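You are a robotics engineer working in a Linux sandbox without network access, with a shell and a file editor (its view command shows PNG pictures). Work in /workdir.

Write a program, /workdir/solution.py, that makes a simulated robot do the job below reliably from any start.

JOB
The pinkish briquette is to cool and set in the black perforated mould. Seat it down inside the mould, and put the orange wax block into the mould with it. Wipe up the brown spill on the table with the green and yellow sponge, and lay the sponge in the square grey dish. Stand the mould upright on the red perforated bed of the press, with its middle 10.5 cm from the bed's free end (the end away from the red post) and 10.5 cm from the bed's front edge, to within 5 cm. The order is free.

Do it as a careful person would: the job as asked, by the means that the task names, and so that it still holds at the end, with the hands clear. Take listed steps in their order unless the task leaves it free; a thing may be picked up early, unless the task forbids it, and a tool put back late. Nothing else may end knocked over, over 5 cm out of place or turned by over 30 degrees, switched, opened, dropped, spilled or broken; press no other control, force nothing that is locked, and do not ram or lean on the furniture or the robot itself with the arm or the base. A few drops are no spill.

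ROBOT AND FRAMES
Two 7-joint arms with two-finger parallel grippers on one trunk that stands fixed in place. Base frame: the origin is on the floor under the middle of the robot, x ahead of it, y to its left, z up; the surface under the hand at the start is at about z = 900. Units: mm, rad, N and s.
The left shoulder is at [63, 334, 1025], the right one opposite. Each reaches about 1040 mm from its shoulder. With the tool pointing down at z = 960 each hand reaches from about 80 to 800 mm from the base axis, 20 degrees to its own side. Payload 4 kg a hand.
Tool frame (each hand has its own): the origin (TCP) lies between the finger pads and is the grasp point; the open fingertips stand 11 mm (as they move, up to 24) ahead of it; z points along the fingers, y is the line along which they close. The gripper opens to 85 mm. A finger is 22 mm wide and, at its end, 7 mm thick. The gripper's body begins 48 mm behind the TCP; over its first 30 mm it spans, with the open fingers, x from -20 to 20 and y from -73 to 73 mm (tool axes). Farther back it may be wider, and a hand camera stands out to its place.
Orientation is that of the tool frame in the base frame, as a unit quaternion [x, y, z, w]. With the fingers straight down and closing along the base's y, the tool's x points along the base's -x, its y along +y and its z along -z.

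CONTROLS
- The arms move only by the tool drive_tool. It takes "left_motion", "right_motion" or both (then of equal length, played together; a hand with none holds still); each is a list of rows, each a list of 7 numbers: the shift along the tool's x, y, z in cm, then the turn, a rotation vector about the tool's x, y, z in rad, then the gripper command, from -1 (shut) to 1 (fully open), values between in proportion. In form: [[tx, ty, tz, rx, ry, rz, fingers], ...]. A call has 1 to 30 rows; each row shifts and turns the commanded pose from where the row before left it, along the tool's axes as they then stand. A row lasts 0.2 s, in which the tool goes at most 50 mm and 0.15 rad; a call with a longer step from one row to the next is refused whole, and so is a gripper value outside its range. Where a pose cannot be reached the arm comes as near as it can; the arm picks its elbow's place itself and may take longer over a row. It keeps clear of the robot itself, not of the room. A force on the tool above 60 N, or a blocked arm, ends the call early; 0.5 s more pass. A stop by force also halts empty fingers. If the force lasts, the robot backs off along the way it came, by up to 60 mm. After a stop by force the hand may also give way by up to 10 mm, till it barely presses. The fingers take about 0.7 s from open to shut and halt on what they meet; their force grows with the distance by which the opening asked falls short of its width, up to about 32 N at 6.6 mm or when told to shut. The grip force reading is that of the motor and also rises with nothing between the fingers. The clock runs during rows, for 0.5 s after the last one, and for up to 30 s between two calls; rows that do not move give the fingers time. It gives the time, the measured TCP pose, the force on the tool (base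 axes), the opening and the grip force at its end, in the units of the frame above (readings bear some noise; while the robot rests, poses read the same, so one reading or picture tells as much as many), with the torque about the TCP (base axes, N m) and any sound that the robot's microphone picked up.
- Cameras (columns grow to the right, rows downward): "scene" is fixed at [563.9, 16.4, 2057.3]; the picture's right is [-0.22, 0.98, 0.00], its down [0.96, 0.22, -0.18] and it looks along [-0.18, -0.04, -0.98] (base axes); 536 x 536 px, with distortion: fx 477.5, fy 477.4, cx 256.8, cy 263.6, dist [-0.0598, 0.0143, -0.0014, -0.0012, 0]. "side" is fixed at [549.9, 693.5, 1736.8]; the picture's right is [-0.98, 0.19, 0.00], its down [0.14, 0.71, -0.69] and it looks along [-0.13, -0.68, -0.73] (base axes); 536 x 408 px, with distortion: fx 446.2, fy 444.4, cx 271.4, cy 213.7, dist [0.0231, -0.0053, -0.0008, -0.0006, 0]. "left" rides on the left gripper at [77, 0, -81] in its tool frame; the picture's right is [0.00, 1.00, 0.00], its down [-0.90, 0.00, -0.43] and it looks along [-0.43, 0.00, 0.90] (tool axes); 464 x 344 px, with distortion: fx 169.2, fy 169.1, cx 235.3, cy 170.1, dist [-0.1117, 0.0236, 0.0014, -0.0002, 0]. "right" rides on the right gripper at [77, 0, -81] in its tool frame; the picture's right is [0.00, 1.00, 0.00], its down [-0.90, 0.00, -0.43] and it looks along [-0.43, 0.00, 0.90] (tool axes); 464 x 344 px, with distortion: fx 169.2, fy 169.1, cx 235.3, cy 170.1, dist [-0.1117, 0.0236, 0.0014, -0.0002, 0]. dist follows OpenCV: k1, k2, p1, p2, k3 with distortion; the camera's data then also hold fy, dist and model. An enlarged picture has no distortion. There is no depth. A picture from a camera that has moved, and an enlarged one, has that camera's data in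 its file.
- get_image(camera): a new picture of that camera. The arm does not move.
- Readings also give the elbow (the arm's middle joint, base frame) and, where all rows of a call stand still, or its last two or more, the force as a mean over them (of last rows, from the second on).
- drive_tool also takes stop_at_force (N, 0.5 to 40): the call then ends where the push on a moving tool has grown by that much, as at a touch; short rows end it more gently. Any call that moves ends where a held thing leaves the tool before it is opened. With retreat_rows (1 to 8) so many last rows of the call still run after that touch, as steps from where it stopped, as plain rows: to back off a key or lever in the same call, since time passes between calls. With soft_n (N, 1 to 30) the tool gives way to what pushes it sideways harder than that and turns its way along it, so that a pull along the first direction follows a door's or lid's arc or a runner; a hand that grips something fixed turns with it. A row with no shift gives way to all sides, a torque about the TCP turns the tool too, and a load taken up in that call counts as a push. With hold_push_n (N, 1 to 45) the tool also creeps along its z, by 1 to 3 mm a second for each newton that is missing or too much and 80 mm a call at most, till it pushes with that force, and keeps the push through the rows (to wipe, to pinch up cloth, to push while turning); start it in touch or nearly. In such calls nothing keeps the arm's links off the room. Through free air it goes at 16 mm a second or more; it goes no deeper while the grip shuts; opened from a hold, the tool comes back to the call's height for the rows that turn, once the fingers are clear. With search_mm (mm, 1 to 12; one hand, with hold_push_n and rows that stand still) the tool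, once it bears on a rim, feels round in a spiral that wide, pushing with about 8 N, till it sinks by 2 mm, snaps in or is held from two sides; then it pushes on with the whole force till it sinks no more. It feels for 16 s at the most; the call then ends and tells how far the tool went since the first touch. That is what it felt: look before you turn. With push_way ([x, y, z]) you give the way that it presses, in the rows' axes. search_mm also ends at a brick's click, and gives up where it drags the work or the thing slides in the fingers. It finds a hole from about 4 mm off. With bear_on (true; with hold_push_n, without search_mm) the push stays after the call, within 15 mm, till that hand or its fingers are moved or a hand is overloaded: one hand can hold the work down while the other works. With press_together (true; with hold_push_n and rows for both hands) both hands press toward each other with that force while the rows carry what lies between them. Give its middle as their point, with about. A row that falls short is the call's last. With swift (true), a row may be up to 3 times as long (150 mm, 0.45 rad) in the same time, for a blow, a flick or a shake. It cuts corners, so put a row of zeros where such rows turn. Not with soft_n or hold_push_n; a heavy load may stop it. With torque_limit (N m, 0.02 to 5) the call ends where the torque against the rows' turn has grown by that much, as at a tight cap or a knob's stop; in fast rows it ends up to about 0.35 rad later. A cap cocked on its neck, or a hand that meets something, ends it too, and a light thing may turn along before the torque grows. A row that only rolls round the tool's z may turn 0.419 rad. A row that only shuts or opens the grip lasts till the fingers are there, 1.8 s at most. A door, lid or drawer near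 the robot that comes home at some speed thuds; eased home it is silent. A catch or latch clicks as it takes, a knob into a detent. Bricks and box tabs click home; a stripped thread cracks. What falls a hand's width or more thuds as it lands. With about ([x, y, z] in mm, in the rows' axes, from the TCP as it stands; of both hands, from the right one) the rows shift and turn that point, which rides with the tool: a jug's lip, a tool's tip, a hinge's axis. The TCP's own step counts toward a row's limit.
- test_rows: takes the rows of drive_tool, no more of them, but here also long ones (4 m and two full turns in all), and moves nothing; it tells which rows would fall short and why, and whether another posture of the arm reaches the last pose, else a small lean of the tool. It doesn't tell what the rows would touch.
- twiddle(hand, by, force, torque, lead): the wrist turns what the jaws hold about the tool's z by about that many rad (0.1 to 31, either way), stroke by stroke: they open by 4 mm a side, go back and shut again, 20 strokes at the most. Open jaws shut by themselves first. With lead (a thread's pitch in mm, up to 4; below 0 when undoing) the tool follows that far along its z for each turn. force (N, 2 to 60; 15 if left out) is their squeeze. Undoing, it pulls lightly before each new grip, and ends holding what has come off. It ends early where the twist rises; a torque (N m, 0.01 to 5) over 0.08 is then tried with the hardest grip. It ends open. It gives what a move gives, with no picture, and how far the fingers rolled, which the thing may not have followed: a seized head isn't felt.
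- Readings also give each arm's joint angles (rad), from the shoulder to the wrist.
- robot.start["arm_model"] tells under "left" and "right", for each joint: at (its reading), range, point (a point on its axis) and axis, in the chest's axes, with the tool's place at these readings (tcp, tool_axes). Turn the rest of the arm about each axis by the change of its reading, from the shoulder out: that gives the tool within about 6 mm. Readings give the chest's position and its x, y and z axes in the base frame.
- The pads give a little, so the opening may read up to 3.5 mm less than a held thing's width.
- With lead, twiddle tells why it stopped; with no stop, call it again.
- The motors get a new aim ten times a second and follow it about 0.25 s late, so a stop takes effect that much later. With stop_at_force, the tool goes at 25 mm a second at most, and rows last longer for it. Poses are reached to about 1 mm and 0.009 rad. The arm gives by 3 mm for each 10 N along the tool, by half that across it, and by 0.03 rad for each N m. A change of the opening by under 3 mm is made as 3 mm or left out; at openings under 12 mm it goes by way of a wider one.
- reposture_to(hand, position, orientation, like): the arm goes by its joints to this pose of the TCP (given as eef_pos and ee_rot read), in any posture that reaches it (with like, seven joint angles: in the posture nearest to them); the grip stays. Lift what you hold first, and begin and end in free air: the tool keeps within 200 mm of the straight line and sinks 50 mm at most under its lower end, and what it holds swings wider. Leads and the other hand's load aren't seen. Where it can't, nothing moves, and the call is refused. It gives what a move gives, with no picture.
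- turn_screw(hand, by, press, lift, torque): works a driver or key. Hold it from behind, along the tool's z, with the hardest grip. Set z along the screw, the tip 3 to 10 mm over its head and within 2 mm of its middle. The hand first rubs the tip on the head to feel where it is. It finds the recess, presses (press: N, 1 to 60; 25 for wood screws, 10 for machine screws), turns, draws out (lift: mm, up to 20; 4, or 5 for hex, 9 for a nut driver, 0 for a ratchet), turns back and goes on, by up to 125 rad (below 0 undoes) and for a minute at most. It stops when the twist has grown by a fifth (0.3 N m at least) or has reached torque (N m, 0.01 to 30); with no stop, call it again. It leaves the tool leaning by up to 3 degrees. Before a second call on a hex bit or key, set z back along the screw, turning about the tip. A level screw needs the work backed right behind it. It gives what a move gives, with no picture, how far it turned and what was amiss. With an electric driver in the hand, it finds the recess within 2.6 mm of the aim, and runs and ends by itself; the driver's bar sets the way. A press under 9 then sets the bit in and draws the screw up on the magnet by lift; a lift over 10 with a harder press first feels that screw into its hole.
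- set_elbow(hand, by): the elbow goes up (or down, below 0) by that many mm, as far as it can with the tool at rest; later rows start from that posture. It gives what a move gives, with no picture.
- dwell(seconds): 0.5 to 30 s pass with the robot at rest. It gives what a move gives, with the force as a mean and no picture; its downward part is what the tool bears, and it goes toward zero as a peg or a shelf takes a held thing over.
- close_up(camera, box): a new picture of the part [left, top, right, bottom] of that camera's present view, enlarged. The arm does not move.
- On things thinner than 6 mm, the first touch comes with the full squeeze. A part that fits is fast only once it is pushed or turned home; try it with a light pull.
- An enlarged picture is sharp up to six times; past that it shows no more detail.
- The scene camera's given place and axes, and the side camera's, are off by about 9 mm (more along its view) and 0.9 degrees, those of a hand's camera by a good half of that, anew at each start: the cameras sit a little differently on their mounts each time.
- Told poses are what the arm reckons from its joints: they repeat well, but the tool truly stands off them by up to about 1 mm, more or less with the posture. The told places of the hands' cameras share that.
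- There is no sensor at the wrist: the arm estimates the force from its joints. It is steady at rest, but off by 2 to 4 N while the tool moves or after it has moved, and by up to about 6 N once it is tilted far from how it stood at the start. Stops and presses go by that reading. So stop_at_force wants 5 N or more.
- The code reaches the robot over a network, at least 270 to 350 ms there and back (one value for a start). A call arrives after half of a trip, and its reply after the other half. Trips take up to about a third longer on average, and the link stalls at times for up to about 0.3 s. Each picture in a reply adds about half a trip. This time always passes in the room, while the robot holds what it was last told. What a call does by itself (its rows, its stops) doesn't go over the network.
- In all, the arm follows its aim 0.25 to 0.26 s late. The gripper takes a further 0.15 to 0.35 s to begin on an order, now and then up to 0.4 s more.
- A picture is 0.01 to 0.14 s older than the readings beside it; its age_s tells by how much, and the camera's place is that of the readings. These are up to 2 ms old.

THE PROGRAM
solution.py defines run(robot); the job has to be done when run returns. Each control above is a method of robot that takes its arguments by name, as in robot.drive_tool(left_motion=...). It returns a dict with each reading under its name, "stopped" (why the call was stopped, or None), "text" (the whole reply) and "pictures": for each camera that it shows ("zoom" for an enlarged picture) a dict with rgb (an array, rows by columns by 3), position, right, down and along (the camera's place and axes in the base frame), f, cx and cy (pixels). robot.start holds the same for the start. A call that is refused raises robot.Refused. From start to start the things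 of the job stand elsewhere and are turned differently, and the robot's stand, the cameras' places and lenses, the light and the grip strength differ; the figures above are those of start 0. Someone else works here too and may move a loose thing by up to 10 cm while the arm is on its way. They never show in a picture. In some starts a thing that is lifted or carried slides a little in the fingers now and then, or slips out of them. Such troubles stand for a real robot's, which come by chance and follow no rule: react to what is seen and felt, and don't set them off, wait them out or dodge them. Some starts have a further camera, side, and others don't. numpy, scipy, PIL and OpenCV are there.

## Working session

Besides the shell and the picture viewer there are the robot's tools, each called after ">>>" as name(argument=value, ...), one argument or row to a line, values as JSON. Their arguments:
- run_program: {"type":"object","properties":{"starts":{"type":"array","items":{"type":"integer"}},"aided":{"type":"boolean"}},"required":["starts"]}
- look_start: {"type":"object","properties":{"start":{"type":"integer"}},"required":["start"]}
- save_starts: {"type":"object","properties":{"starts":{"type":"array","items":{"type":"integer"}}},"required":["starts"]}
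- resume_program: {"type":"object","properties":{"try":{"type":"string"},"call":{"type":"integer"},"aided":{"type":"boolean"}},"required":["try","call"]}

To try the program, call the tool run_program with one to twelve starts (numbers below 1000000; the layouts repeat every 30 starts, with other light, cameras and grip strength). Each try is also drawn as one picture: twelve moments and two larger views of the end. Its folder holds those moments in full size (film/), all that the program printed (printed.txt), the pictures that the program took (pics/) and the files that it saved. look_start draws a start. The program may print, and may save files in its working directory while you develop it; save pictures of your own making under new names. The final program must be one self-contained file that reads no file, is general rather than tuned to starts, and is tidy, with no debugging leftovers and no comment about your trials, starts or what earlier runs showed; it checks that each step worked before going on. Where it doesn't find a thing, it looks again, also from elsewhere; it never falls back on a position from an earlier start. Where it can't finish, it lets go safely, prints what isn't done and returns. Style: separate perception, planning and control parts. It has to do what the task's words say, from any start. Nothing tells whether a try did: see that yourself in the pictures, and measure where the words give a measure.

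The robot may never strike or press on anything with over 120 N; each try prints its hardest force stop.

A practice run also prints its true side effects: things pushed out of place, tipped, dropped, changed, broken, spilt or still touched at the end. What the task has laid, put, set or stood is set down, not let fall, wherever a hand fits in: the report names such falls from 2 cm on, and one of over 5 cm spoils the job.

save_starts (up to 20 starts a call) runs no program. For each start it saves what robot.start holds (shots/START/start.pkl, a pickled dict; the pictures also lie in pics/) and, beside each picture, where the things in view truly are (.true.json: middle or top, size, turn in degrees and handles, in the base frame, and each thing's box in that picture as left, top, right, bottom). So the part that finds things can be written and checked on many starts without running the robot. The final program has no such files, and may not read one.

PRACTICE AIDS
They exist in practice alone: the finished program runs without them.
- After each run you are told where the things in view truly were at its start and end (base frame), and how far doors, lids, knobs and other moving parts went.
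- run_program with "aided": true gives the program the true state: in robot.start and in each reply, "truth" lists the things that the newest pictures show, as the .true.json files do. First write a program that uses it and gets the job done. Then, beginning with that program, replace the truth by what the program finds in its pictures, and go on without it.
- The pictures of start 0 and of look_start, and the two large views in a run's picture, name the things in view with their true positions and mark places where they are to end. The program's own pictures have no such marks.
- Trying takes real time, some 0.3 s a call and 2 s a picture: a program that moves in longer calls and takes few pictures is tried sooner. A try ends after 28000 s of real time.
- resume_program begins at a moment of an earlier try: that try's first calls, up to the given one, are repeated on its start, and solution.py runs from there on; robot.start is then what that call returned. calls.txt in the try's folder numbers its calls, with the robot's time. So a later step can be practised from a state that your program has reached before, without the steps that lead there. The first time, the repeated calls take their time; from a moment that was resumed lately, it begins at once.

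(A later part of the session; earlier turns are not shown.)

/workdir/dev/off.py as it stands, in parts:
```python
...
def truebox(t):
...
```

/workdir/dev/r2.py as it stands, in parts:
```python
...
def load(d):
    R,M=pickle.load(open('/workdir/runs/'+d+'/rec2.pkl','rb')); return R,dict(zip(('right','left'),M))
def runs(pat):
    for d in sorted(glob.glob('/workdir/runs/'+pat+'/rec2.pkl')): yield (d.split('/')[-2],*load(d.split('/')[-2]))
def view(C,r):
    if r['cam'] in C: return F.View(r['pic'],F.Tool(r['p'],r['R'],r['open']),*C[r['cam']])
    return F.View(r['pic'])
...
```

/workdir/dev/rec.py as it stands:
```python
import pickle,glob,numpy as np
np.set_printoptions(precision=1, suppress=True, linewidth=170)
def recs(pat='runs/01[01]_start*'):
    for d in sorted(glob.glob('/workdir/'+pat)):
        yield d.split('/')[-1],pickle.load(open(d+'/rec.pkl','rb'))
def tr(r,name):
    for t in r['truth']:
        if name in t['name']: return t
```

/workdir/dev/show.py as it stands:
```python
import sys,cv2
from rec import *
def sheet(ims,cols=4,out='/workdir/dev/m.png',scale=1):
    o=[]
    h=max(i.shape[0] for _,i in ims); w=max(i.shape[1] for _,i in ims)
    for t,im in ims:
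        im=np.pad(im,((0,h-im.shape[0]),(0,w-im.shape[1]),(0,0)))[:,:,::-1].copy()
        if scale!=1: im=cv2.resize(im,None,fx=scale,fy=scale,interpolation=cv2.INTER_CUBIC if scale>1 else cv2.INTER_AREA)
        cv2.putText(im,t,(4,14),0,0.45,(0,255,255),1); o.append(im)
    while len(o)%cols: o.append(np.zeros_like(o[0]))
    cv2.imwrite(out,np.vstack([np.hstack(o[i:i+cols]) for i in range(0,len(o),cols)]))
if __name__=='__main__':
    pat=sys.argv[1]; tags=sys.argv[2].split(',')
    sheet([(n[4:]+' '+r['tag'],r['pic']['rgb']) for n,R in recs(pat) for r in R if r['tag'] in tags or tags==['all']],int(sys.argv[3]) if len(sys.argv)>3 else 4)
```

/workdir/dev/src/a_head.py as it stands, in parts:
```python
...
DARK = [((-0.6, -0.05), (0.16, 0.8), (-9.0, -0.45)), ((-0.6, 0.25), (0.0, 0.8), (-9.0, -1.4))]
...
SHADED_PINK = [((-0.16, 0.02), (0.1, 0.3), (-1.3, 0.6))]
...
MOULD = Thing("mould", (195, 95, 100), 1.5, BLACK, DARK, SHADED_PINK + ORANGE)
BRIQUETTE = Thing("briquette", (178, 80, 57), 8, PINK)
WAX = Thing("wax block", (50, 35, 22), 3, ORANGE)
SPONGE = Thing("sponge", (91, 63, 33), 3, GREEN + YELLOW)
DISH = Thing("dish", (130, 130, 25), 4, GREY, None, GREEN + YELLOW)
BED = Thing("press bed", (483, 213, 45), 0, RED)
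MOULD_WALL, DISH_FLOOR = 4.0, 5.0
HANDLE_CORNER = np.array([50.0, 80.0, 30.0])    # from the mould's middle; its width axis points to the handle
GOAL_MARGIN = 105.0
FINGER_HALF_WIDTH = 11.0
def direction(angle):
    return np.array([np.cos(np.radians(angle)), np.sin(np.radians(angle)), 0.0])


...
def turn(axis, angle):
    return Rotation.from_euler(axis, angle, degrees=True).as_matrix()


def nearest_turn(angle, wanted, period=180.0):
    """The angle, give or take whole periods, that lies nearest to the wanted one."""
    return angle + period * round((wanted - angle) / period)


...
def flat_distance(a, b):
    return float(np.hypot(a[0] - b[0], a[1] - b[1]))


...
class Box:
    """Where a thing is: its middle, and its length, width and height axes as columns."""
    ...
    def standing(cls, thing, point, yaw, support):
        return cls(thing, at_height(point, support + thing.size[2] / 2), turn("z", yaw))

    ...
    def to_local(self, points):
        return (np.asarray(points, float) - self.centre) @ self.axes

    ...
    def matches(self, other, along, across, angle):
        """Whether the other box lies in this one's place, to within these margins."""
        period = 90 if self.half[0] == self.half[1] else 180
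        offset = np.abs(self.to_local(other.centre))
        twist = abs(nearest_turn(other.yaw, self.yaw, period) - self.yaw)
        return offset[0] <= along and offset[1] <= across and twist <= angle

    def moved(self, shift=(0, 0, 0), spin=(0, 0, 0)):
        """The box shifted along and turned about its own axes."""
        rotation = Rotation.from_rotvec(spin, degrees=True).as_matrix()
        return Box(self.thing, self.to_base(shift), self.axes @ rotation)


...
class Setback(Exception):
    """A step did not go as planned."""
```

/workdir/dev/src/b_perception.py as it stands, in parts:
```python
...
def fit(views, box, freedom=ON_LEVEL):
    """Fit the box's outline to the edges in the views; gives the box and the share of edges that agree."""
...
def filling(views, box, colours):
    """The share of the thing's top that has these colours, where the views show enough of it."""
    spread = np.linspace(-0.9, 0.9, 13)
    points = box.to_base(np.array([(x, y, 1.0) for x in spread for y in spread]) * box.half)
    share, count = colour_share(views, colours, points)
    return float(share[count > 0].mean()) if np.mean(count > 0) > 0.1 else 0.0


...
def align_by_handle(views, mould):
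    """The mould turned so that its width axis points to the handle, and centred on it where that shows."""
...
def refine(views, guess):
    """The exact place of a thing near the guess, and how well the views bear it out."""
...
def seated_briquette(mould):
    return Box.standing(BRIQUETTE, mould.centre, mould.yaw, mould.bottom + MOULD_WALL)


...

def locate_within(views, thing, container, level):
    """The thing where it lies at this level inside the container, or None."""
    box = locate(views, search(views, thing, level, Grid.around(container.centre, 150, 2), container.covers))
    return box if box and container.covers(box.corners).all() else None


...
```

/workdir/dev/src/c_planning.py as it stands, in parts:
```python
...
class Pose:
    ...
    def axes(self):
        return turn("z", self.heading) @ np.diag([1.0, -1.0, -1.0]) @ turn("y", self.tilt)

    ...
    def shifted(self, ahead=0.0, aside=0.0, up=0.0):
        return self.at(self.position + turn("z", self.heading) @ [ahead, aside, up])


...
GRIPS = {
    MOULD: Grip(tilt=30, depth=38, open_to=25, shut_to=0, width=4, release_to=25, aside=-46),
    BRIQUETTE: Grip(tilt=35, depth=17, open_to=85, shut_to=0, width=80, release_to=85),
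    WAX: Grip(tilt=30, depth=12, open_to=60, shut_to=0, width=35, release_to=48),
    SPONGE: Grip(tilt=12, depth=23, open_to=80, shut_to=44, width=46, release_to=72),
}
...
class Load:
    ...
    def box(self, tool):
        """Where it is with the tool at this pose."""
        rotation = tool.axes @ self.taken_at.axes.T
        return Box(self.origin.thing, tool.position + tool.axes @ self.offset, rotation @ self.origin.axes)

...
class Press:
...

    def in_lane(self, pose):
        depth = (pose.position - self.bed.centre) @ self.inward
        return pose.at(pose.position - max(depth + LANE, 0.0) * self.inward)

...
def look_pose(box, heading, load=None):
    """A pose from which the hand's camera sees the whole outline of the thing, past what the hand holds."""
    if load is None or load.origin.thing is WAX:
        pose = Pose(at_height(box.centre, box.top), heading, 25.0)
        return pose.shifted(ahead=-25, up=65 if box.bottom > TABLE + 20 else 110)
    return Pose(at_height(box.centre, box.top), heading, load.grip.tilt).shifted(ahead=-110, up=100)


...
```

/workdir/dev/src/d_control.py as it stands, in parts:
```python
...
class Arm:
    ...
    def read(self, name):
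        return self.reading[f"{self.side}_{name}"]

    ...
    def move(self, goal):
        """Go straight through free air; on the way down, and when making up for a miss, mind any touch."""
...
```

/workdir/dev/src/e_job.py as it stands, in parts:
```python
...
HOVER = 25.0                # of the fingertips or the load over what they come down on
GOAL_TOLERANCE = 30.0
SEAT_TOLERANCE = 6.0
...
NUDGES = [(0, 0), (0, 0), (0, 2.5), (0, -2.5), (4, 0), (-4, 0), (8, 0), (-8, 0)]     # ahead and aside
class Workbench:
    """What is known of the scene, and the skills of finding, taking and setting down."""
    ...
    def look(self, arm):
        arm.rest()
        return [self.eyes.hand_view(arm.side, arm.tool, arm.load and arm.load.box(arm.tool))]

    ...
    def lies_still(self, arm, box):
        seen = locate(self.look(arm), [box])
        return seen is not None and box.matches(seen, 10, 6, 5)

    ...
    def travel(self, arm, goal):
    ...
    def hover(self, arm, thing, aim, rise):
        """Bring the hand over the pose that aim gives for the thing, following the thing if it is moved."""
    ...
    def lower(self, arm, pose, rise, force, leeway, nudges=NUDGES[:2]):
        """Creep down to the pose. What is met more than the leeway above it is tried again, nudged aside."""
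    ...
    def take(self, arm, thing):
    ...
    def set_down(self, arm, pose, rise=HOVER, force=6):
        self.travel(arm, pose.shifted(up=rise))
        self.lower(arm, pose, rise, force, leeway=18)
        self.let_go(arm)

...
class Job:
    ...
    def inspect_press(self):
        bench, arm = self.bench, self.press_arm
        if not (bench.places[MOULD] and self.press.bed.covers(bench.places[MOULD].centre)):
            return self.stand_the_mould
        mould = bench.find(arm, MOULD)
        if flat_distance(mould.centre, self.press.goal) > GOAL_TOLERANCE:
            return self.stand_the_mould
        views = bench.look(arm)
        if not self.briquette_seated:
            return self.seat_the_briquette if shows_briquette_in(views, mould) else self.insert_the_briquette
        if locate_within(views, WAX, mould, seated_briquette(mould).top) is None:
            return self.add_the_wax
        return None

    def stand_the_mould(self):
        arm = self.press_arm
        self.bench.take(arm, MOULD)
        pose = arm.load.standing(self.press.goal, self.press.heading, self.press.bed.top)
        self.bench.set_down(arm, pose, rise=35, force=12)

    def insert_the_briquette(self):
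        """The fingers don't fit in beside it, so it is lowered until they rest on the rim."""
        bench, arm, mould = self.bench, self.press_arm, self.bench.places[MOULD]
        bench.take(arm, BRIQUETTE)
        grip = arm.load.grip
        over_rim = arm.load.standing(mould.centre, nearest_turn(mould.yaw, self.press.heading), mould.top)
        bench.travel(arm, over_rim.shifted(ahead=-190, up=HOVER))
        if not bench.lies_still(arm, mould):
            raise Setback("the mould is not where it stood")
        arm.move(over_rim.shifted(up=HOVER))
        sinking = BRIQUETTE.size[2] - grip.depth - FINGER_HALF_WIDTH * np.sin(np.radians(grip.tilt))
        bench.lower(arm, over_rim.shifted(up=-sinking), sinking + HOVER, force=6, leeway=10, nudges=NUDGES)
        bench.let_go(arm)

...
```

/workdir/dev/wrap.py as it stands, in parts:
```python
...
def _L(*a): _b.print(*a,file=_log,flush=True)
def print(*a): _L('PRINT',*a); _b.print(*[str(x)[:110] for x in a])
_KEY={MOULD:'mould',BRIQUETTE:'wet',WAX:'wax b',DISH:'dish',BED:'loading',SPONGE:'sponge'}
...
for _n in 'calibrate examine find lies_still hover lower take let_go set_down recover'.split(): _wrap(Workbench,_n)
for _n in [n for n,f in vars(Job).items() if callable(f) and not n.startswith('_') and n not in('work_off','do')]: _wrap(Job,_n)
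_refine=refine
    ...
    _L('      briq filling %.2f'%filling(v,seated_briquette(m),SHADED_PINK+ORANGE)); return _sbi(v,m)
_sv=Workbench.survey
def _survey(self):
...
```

View /workdir/dev/m.png

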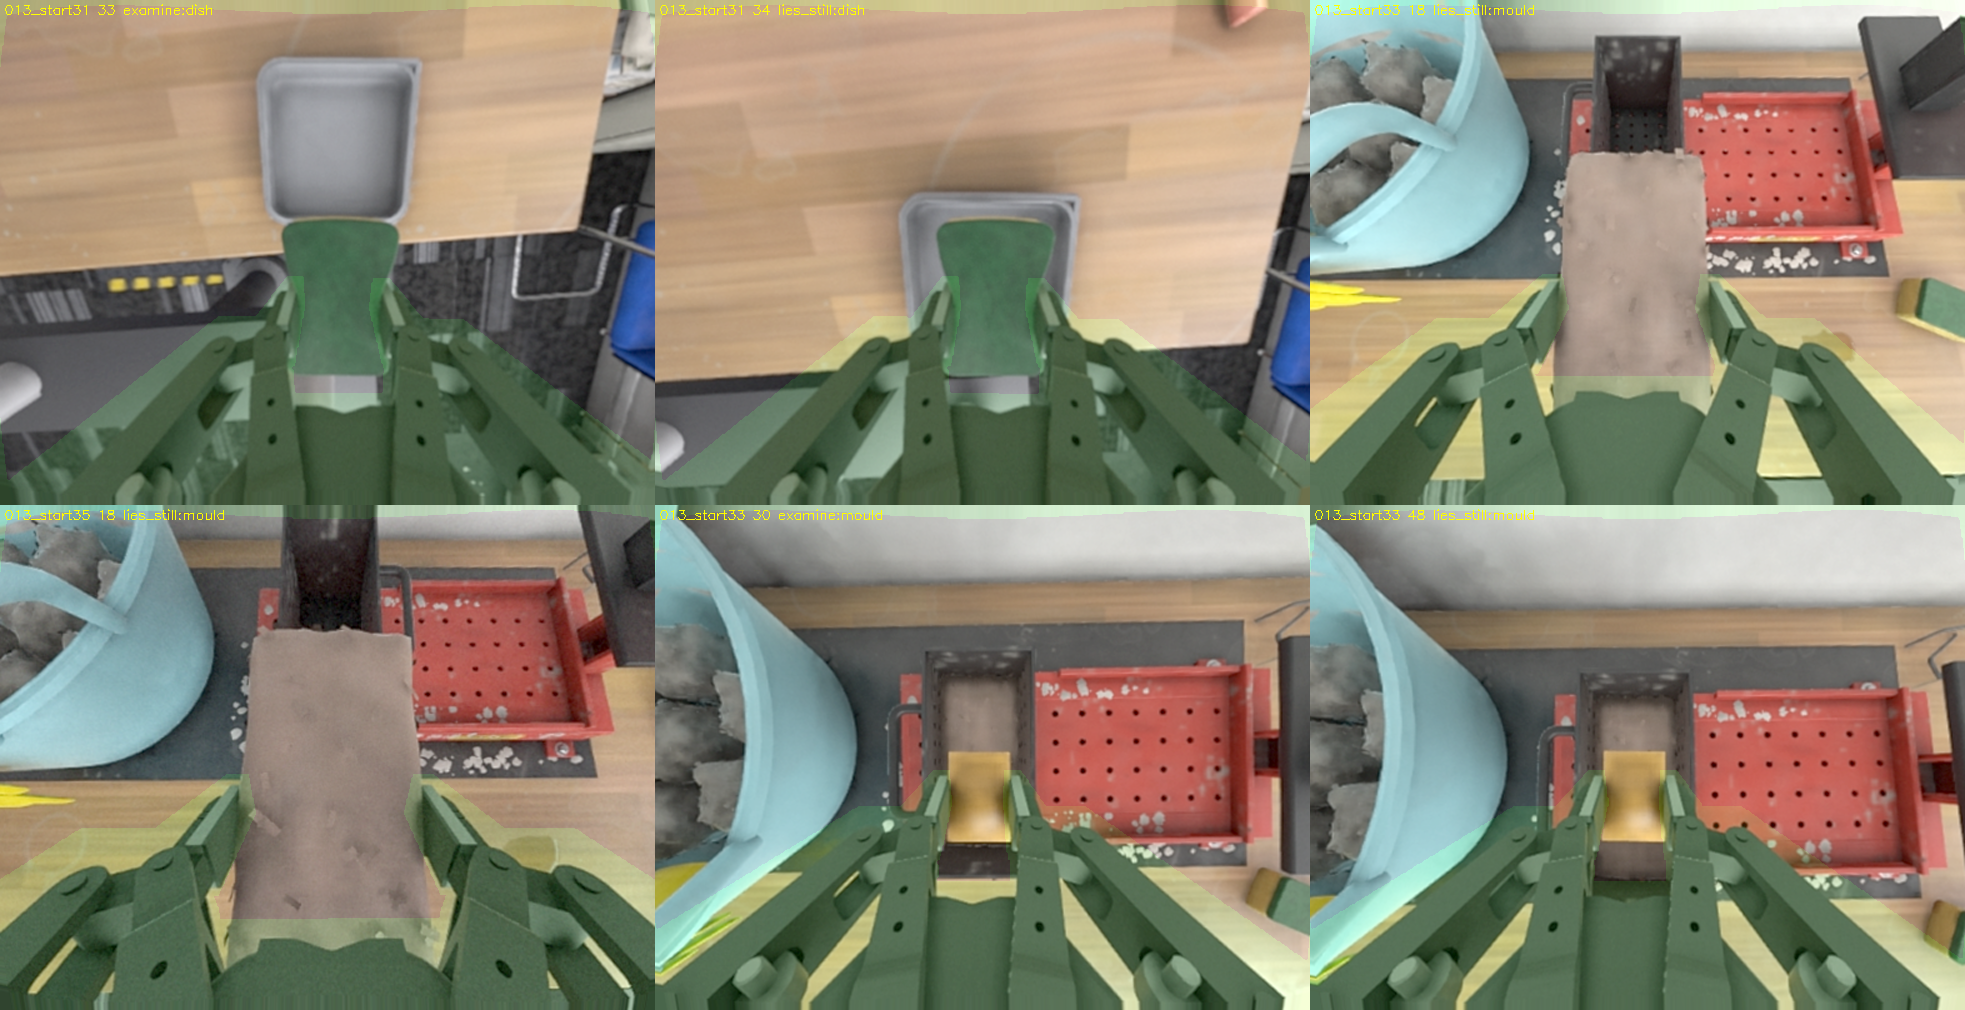

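```bash
cd /workdir/dev; sed -n 1,40p off.py; cat > t18.py <<'EOF'
from r2 import *
from dataclasses import replace
for d,R,C in runs('01[23]_*'):
    n=0
    for i,r in enumerate(R):
        if r['cam']=='left' and r['tag']=='examine:mould' and r['p'][0]>620 and r['open']>84:
            t=truebox(r,F.MOULD) if 0 else None
            tt=[t for t in r['truth'] if 'mould' in t['name']]
            if not tt: continue
            t=tt[0]; T=F.Box(F.MOULD,np.array(t['centre'])+20*F.direction(t['yaw']),F.turn('z',t['yaw']+90))
            v=view(C,r); b,s=F.refine([v],T.moved((2,2,0)))
            f=F.filling([v],b,[*F.MOULD.colours,*F.MOULD.content_colours])
            print(d,i,T.to_local(b.centre),'agree %.2f fill %.2f'%(s-f,f),'handle',F.align_by_handle([v],b)[1],t['yaw'])
            n+=1
            if n>=4: break
    for i,r in enumerate(R):
        if r['tag']=='examine:dish':
            t=[t for t in r['truth'] if 'dish' in t['name']][0]; v=view(C,r); o=[]
            for sz in (130,133,136,139,142):
                th=replace(F.DISH,size=(sz,sz,25)); T=F.Box.standing(th,t['centre'],t['yaw'],900)
                b,a=F.fit([v],T); o.append('%d:%.2f %s'%(sz,a,T.to_local(b.centre)[:2]))
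            print('   dish',t.get('size'),*o); break
EOF
python3 t18.py
```

```text
from rec import *
import final as F, cv2, os, types
from show import sheet
def tool(r): return types.SimpleNamespace(position=r['p'],axes=r['R'],opening=r['open']) if r['cam'] in('left','right') else None
def setup(n,R):
    f=f'/workdir/dev/cache_{n}.pkl'
    if os.path.exists(f): return pickle.load(open(f,'rb'))
    C={}
    for side in('left','right'):
        V=[F.View(r['pic'],tool(r)) for r in R if r['tag']=='cal' and r['cam']==side]
        m,k=F.calibrate_mount(V); C[side]=(m,np.median([v.wood for v in V],0)); print(n,side,m,k)
    pickle.dump(C,open(f,'wb')); return C
def view(C,r):
    if r['cam'] in C: return F.View(r['pic'],tool(r),*C[r['cam']])
    return F.View(r['pic'])
def truebox(t):
    nm=t['name']
    if 'mould' in nm: return F.Box(F.MOULD,np.array(t['centre'])+20*F.direction(t['yaw']),F.turn('z',t['yaw']+90))
    if 'wet' in nm: return F.Box(F.BRIQUETTE,np.array(t['centre']),F.turn('z',t['yaw']+90))
    if 'wax b' in nm: return F.Box(F.WAX,np.array(t['centre']),F.turn('z',t['yaw']))
    if 'dish' in nm: return F.Box(F.DISH,np.array(t['centre']),F.turn('z',t['yaw']))
    if 'loading' in nm: return F.Box(F.BED,np.array(t['top'])+[1.5,-118.5,-22.5],F.turn('z',90))
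    if 'sponge' in nm:
        c=np.array(t['corners'])[:,:2]; e=max([c[1]-c[0],c[2]-c[1]],key=np.linalg.norm)
        return F.Box(F.SPONGE,np.array(t['centre']),F.turn('z',np.degrees(np.arctan2(e[1],e[0]))))
KEY={F.MOULD:'mould',F.BRIQUETTE:'wet',F.WAX:'wax b',F.DISH:'dish',F.BED:'loading',F.SPONGE:'sponge'}
def err(b,t):
    per=90 if b.thing is F.DISH else 180
    return np.r_[t.to_local(b.centre),F.nearest_turn(b.yaw,t.yaw,per)-t.yaw]
def paint(v):
    im=(v.rgb*0.45).astype(np.uint8)
    for c,col in((F.BLACK,(0,0,160)),(F.GREY,(200,200,200)),(F.PINK,(255,0,255)),(F.ORANGE,(255,140,0)),(F.GREEN,(0,255,0)),(F.YELLOW,(255,255,0)),(F.RED,(255,0,0)),(F.BLUE,(0,255,255)),(F.BROWN,(255,255,255))):
        im[v.mask(c)>0]=col
    h=v.seen<.5; im[h]=v.rgb[h]//2+np.array([0,40,0],np.uint8)
    return im
def draw(v,b,im=None,col=(0,255,0)):
    im=(255*(v.rgb/255.)**.7).astype(np.uint8) if im is None else im
    for p in F.silhouette(v,b)[1]: im[int(round(p[1])),int(round(p[0]))]=col
    return im
012_start30 14 [ 1.  -0.7  0. ] agree 0.67 fill 0.92 handle True -90.0
012_start30 18 [ 1. -1.  0.] agree 0.67 fill 0.89 handle True -90.0
012_start30 54 [ 0.6 -1.   0. ] agree 0.53 fill 0.89 handle True -90.0
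012_start30 56 [ 1.  -0.9  0. ] agree 0.68 fill 0.86 handle True -90.0
012_start32 14 [0.1 0.7 0. ] agree 0.69 fill 0.97 handle True 90.0
012_start32 18 [0.4 0.  0. ] agree 0.68 fill 0.93 handle True 90.0
012_start32 24 [0.2 0.4 0. ] agree 0.68 fill 0.94 handle True 90.0
012_start32 39 [-0.2  0.3  0. ] agree 0.68 fill 0.89 handle True 90.0
   dish [130.0, 130.0, 25.0] 130:0.52 [-2.3  1.8] 133:0.55 [-0.5  0.2] 136:0.72 [ 0.7 -1.2] 139:0.47 [ 1.7 -2.8] 142:0.45 [ 3.6 -4.3]
013_start30 14 [ 0.9 -0.1  0. ] agree 0.65 fill 0.87 handle True -90.0
013_start30 19 [0.6 0.  0. ] agree 0.67 fill 0.85 handle True -90.0
013_start30 21 [ 0.6 -0.2  0. ] agree 0.68 fill 0.89 handle True -90.0
013_start30 27 [ 1.2 -0.3  0. ] agree 0.68 fill 0.88 handle True -90.0
   dish [130.0, 130.0, 25.0] 130:0.66 [2.  2.6] 133:0.57 [ 0.7 -1.1] 136:0.74 [-0.9 -0.1] 139:0.46 [-2.4  1.2] 142:0.46 [-3.9  3. ]
013_start31 14 [ 0.5 -0.4  0. ] agree 0.70 fill 0.89 handle True -90.0
013_start31 19 [ 0.4 -0.8  0. ] agree 0.70 fill 0.90 handle True -90.0
013_start31 21 [ 0.4 -1.   0. ] agree 0.70 fill 0.89 handle True -90.0
013_start31 27 [ 0.3 -1.1  0. ] agree 0.70 fill 0.91 handle True -90.0
   dish [130.0, 130.0, 25.0] 130:0.68 [-2.8 -4.5] 133:0.52 [-0.8 -2.9] 136:0.78 [ 0.8 -1.4] 139:0.67 [0.4 0.1] 142:0.46 [3.1 1.6]
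013_start32 19 [-0.3  0.3  0. ] agree 0.64 fill 0.95 handle True 90.0
013_start32 24 [0.2 0.4 0. ] agree 0.68 fill 0.95 handle True 90.0
013_start32 26 [0.2 0.3 0. ] agree 0.69 fill 0.92 handle True 90.0
013_start32 32 [0.5 0.6 0. ] agree 0.66 fill 0.93 handle True 90.0
   dish [130.0, 130.0, 25.0] 130:0.48 [-2.2  1.8] 133:0.50 [-0.5  0.3] 136:0.70 [ 0.8 -1.2] 139:0.45 [ 1.9 -2.7] 142:0.44 [ 3.7 -4.2]
013_start33 14 [ 0.2 -0.1  0. ] agree 0.68 fill 0.94 handle True -90.0
013_start33 19 [0.  0.1 0. ] agree 0.50 fill 0.88 handle True -90.0
013_start33 24 [ 0.8 -1.2  0. ] agree 0.70 fill 0.85 handle True -91.0
013_start33 26 [ 0.4 -1.1  0. ] agree 0.68 fill 0.87 handle True -91.0
   dish [130.0, 130.0, 25.0] 130:0.51 [-3.4 -2.1] 133:0.72 [-1.6 -0.8] 136:0.77 [-0.4  0.6] 139:0.45 [0.7 2.2] 142:0.46 [2.5 3.8]
013_start34 14 [1.8 0.9 0. ] agree 0.62 fill 0.93 handle True 90.0
013_start34 19 [1.5 0.6 0. ] agree 0.69 fill 0.92 handle True 90.0
013_start34 21 [1.4 0.6 0. ] agree 0.70 fill 0.89 handle True 90.0
013_start34 27 [1.9 0.7 0. ] agree 0.69 fill 0.90 handle True 90.0
   dish [130.0, 130.0, 25.0] 130:0.58 [ 1.1 -3. ] 133:0.55 [-0.5 -1.2] 136:0.72 [-2.  -0.4] 139:0.46 [-3.5  1. ] 142:0.46 [-5.   2.8]
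013_start35 14 [1.8 0.1 0. ] agree 0.67 fill 0.92 handle True 90.0
013_start35 19 [1.5 0.1 0. ] agree 0.66 fill 0.99 handle True 90.0
013_start35 24 [1.3 0.2 0. ] agree 0.67 fill 0.95 handle True 90.0
013_start35 29 [ 1.7 -0.   0. ] agree 0.62 fill 0.94 handle True 90.0
   dish [130.0, 130.0, 25.0] 130:0.50 [2.4 2.3] 133:0.49 [ 0.9 -1.9] 136:0.69 [-0.6 -0.7] 139:0.45 [-2.2  0.3] 142:0.43 [-3.7  2.1]
```

```bash
cd /workdir/dev; python3 r2.py 013_start33 19,26,30 p
```

```text
(no output)
```

View /workdir/dev/m.png

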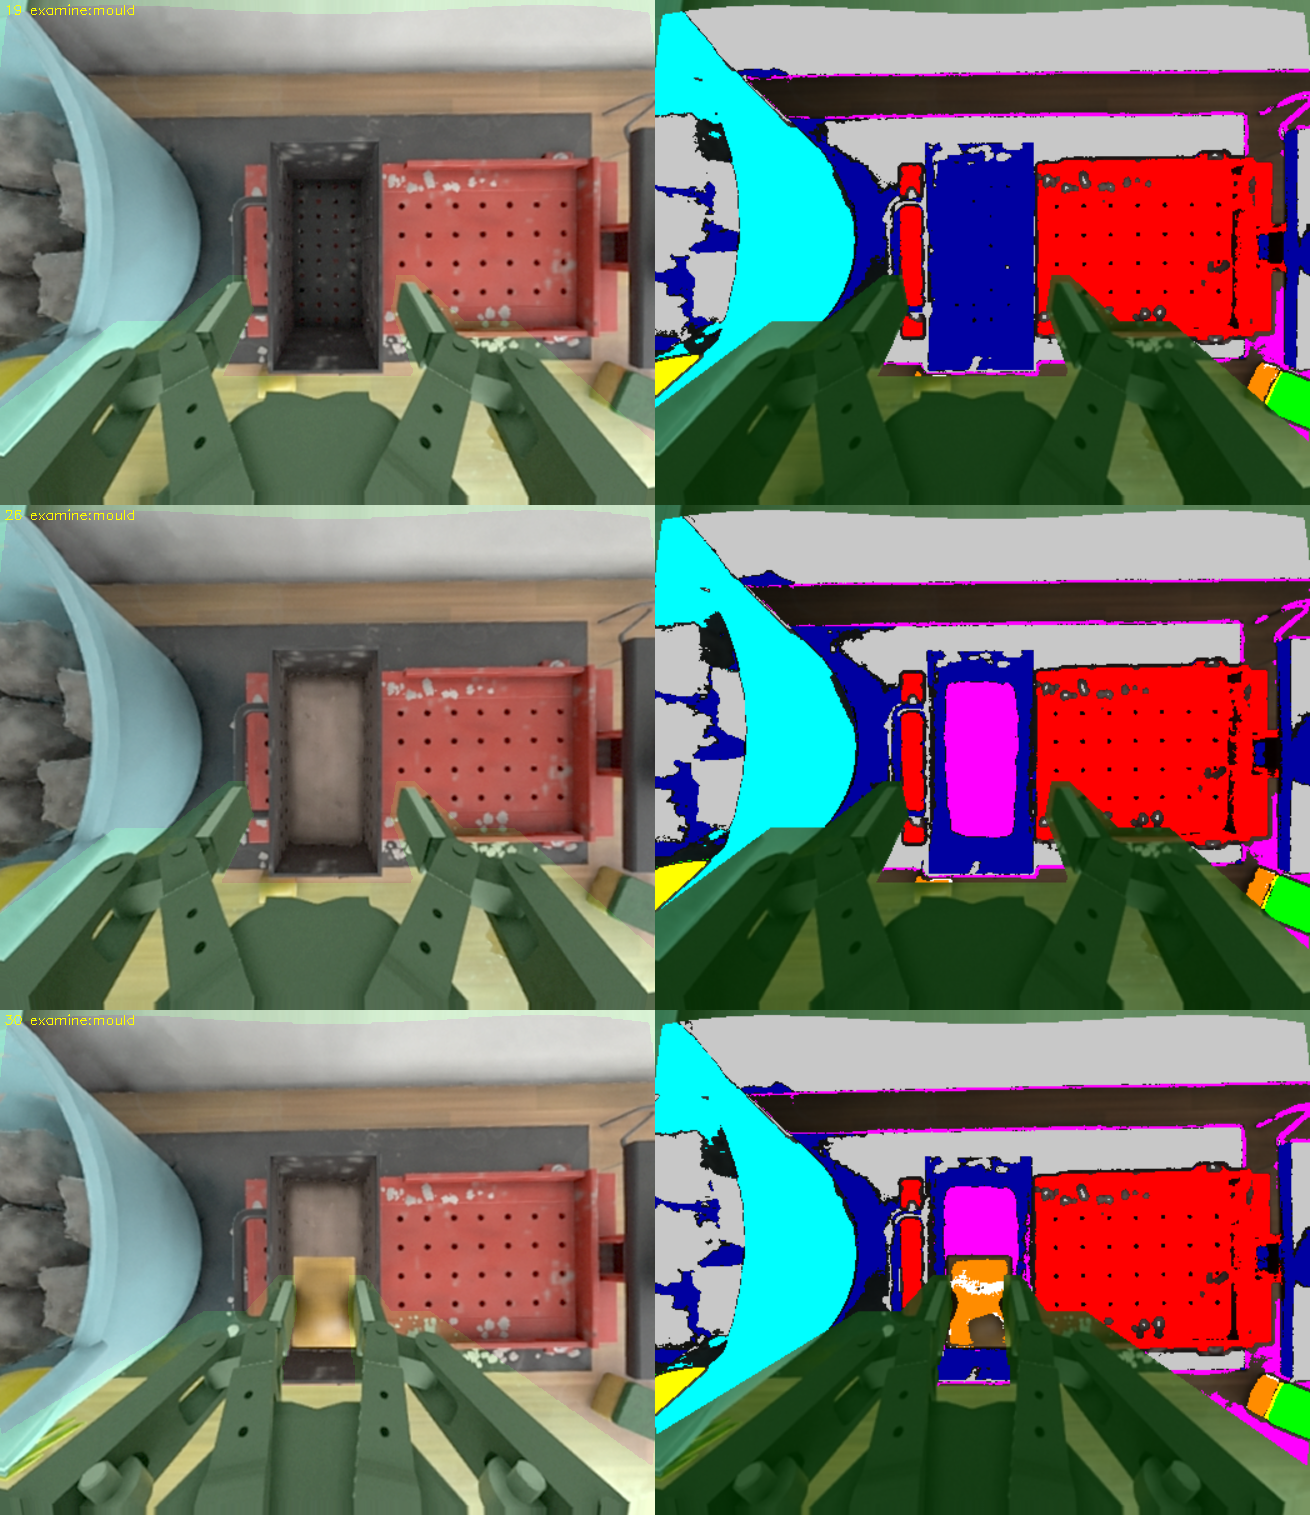

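```bash
cd /workdir/dev; cat > ed.py <<'EOF'
S='/workdir/dev/src/'
A,B,C,D,E=[S+n for n in('a_head.py','b_perception.py','c_planning.py','d_control.py','e_job.py')]
W='/workdir/dev/wrap.py'
def sub(path, old, new):
    s=open(path).read()
    assert s.count(old)==1, (path, s.count(old), old)
    open(path,'w').write(s.replace(old,new))
EOF
python3 - <<'EOF'
from ed import *
sub(A,'(130, 130, 25)','(136, 136, 25)')
sub(A,'GOAL_MARGIN = 105.0','HANDLE_REACH = 40.0\nGOAL_MARGIN = 105.0')
sub(B,'''def locate_within(''','''def shows_mould_at(views, mould):
    """A rough test that does with a small part of the mould."""
    return filling(views, mould, DARK + SHADED_PINK) > 0.8


def locate_within(''')
sub(C,'''    def in_lane(self''','''    def goal_for(self, mould):
        """The goal of the mould's box: a handle on the side of the free end counts as part of the mould."""
        along = self.bed.axes[:, 0]
        return self.goal - (HANDLE_REACH / 2 * along if mould.axes[:, 1] @ along > 0 else 0)

    def in_lane(self''')
sub(C,'if load is None or load.origin.thing is WAX:','if load is None:')
sub(E,'GOAL_TOLERANCE = 30.0','GOAL_TOLERANCE = 20.0')
sub(E,'flat_distance(mould.centre, self.press.goal)','flat_distance(mould.centre, self.press.goal_for(mould))')
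sub(E,'box.matches(seen, 10, 6, 5)','box.matches(seen, *((12, 12, 10) if arm.load else (10, 6, 5)))')
sub(E,'''        arm = self.press_arm
        self.bench.take(arm, MOULD)
        pose = arm.load.standing(self.press.goal, self.press.heading, self.press.bed.top)
        self.bench.set_down(arm, pose, rise=35, force=12)
''','''        arm, press = self.press_arm, self.press
        self.bench.take(arm, MOULD)
        turned = arm.load.box(replace(arm.pose, heading=press.heading))
        pose = arm.load.standing(press.goal_for(turned), press.heading, press.bed.top)
        self.bench.set_down(arm, pose, rise=35, force=12)

    def carry_over_the_mould(self, thing, look_from):
        """Take the thing there, checking on the way that the mould is in place; gives its pose at the rim."""
        bench, arm, mould = self.bench, self.press_arm, self.bench.places[MOULD]
        bench.take(arm, thing)
        at_rim = arm.load.standing(mould.centre, nearest_turn(mould.yaw, self.press.heading), mould.top)
        bench.travel(arm, at_rim.shifted(ahead=-look_from, up=HOVER))
        if not shows_mould_at(bench.look(arm), mould):
            raise Setback("the mould is not where it stood")
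        arm.move(at_rim.shifted(up=HOVER))
        return at_rim
''')
sub(E,'''        bench, arm, mould = self.bench, self.press_arm, self.bench.places[MOULD]
        bench.take(arm, BRIQUETTE)
        grip = arm.load.grip
        over_rim = arm.load.standing(mould.centre, nearest_turn(mould.yaw, self.press.heading), mould.top)
        bench.travel(arm, over_rim.shifted(ahead=-190, up=HOVER))
        if not bench.lies_still(arm, mould):
            raise Setback("the mould is not where it stood")
        arm.move(over_rim.shifted(up=HOVER))
        sinking = BRIQUETTE.size[2] - grip.depth - FINGER_HALF_WIDTH * np.sin(np.radians(grip.tilt))
        bench.lower(arm, over_rim.shifted(up=-sinking), sinking + HOVER, force=6, leeway=10, nudges=NUDGES)
''','''        bench, arm, grip = self.bench, self.press_arm, GRIPS[BRIQUETTE]
        at_rim = self.carry_over_the_mould(BRIQUETTE, look_from=160)
        sinking = BRIQUETTE.size[2] - grip.depth - FINGER_HALF_WIDTH * np.sin(np.radians(grip.tilt))
        bench.lower(arm, at_rim.shifted(up=-sinking), sinking + HOVER, force=6, leeway=10, nudges=NUDGES)
''')
sub(E,'''        bench, arm = self.bench, self.press_arm
        bench.take(arm, WAX)
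        level = seated_briquette(bench.places[MOULD]).top
        rise = bench.places[MOULD].top - level + HOVER
        _, pose = bench.hover(arm, MOULD, lambda box, heading: arm.load.standing(box.centre, heading, level), rise)
        bench.set_down(arm, pose, rise)
''','''        at_rim = self.carry_over_the_mould(WAX, look_from=40)
        sinking = MOULD.size[2] - MOULD_WALL - BRIQUETTE.size[2]
        self.bench.set_down(self.press_arm, at_rim.shifted(up=-sinking), sinking + HOVER)
''')
sub(W,"_sv=Workbench.survey","""_sma=shows_mould_at
def shows_mould_at(v,m):
    _L('      mould filling %.2f'%filling(v,m,DARK+SHADED_PINK)); return _sma(v,m)
_sv=Workbench.survey""")
sub(W,"_b.print(*[str(x)[:110] for x in a])","_b.print(*[str(x)[:100] for x in a])")
sub(W,"and n not in('work_off','do')","and n not in('work_off','do','carry_over_the_mould')")
EOF
sh build.sh; python3 -c "import final"
```

```text
(no output)
```

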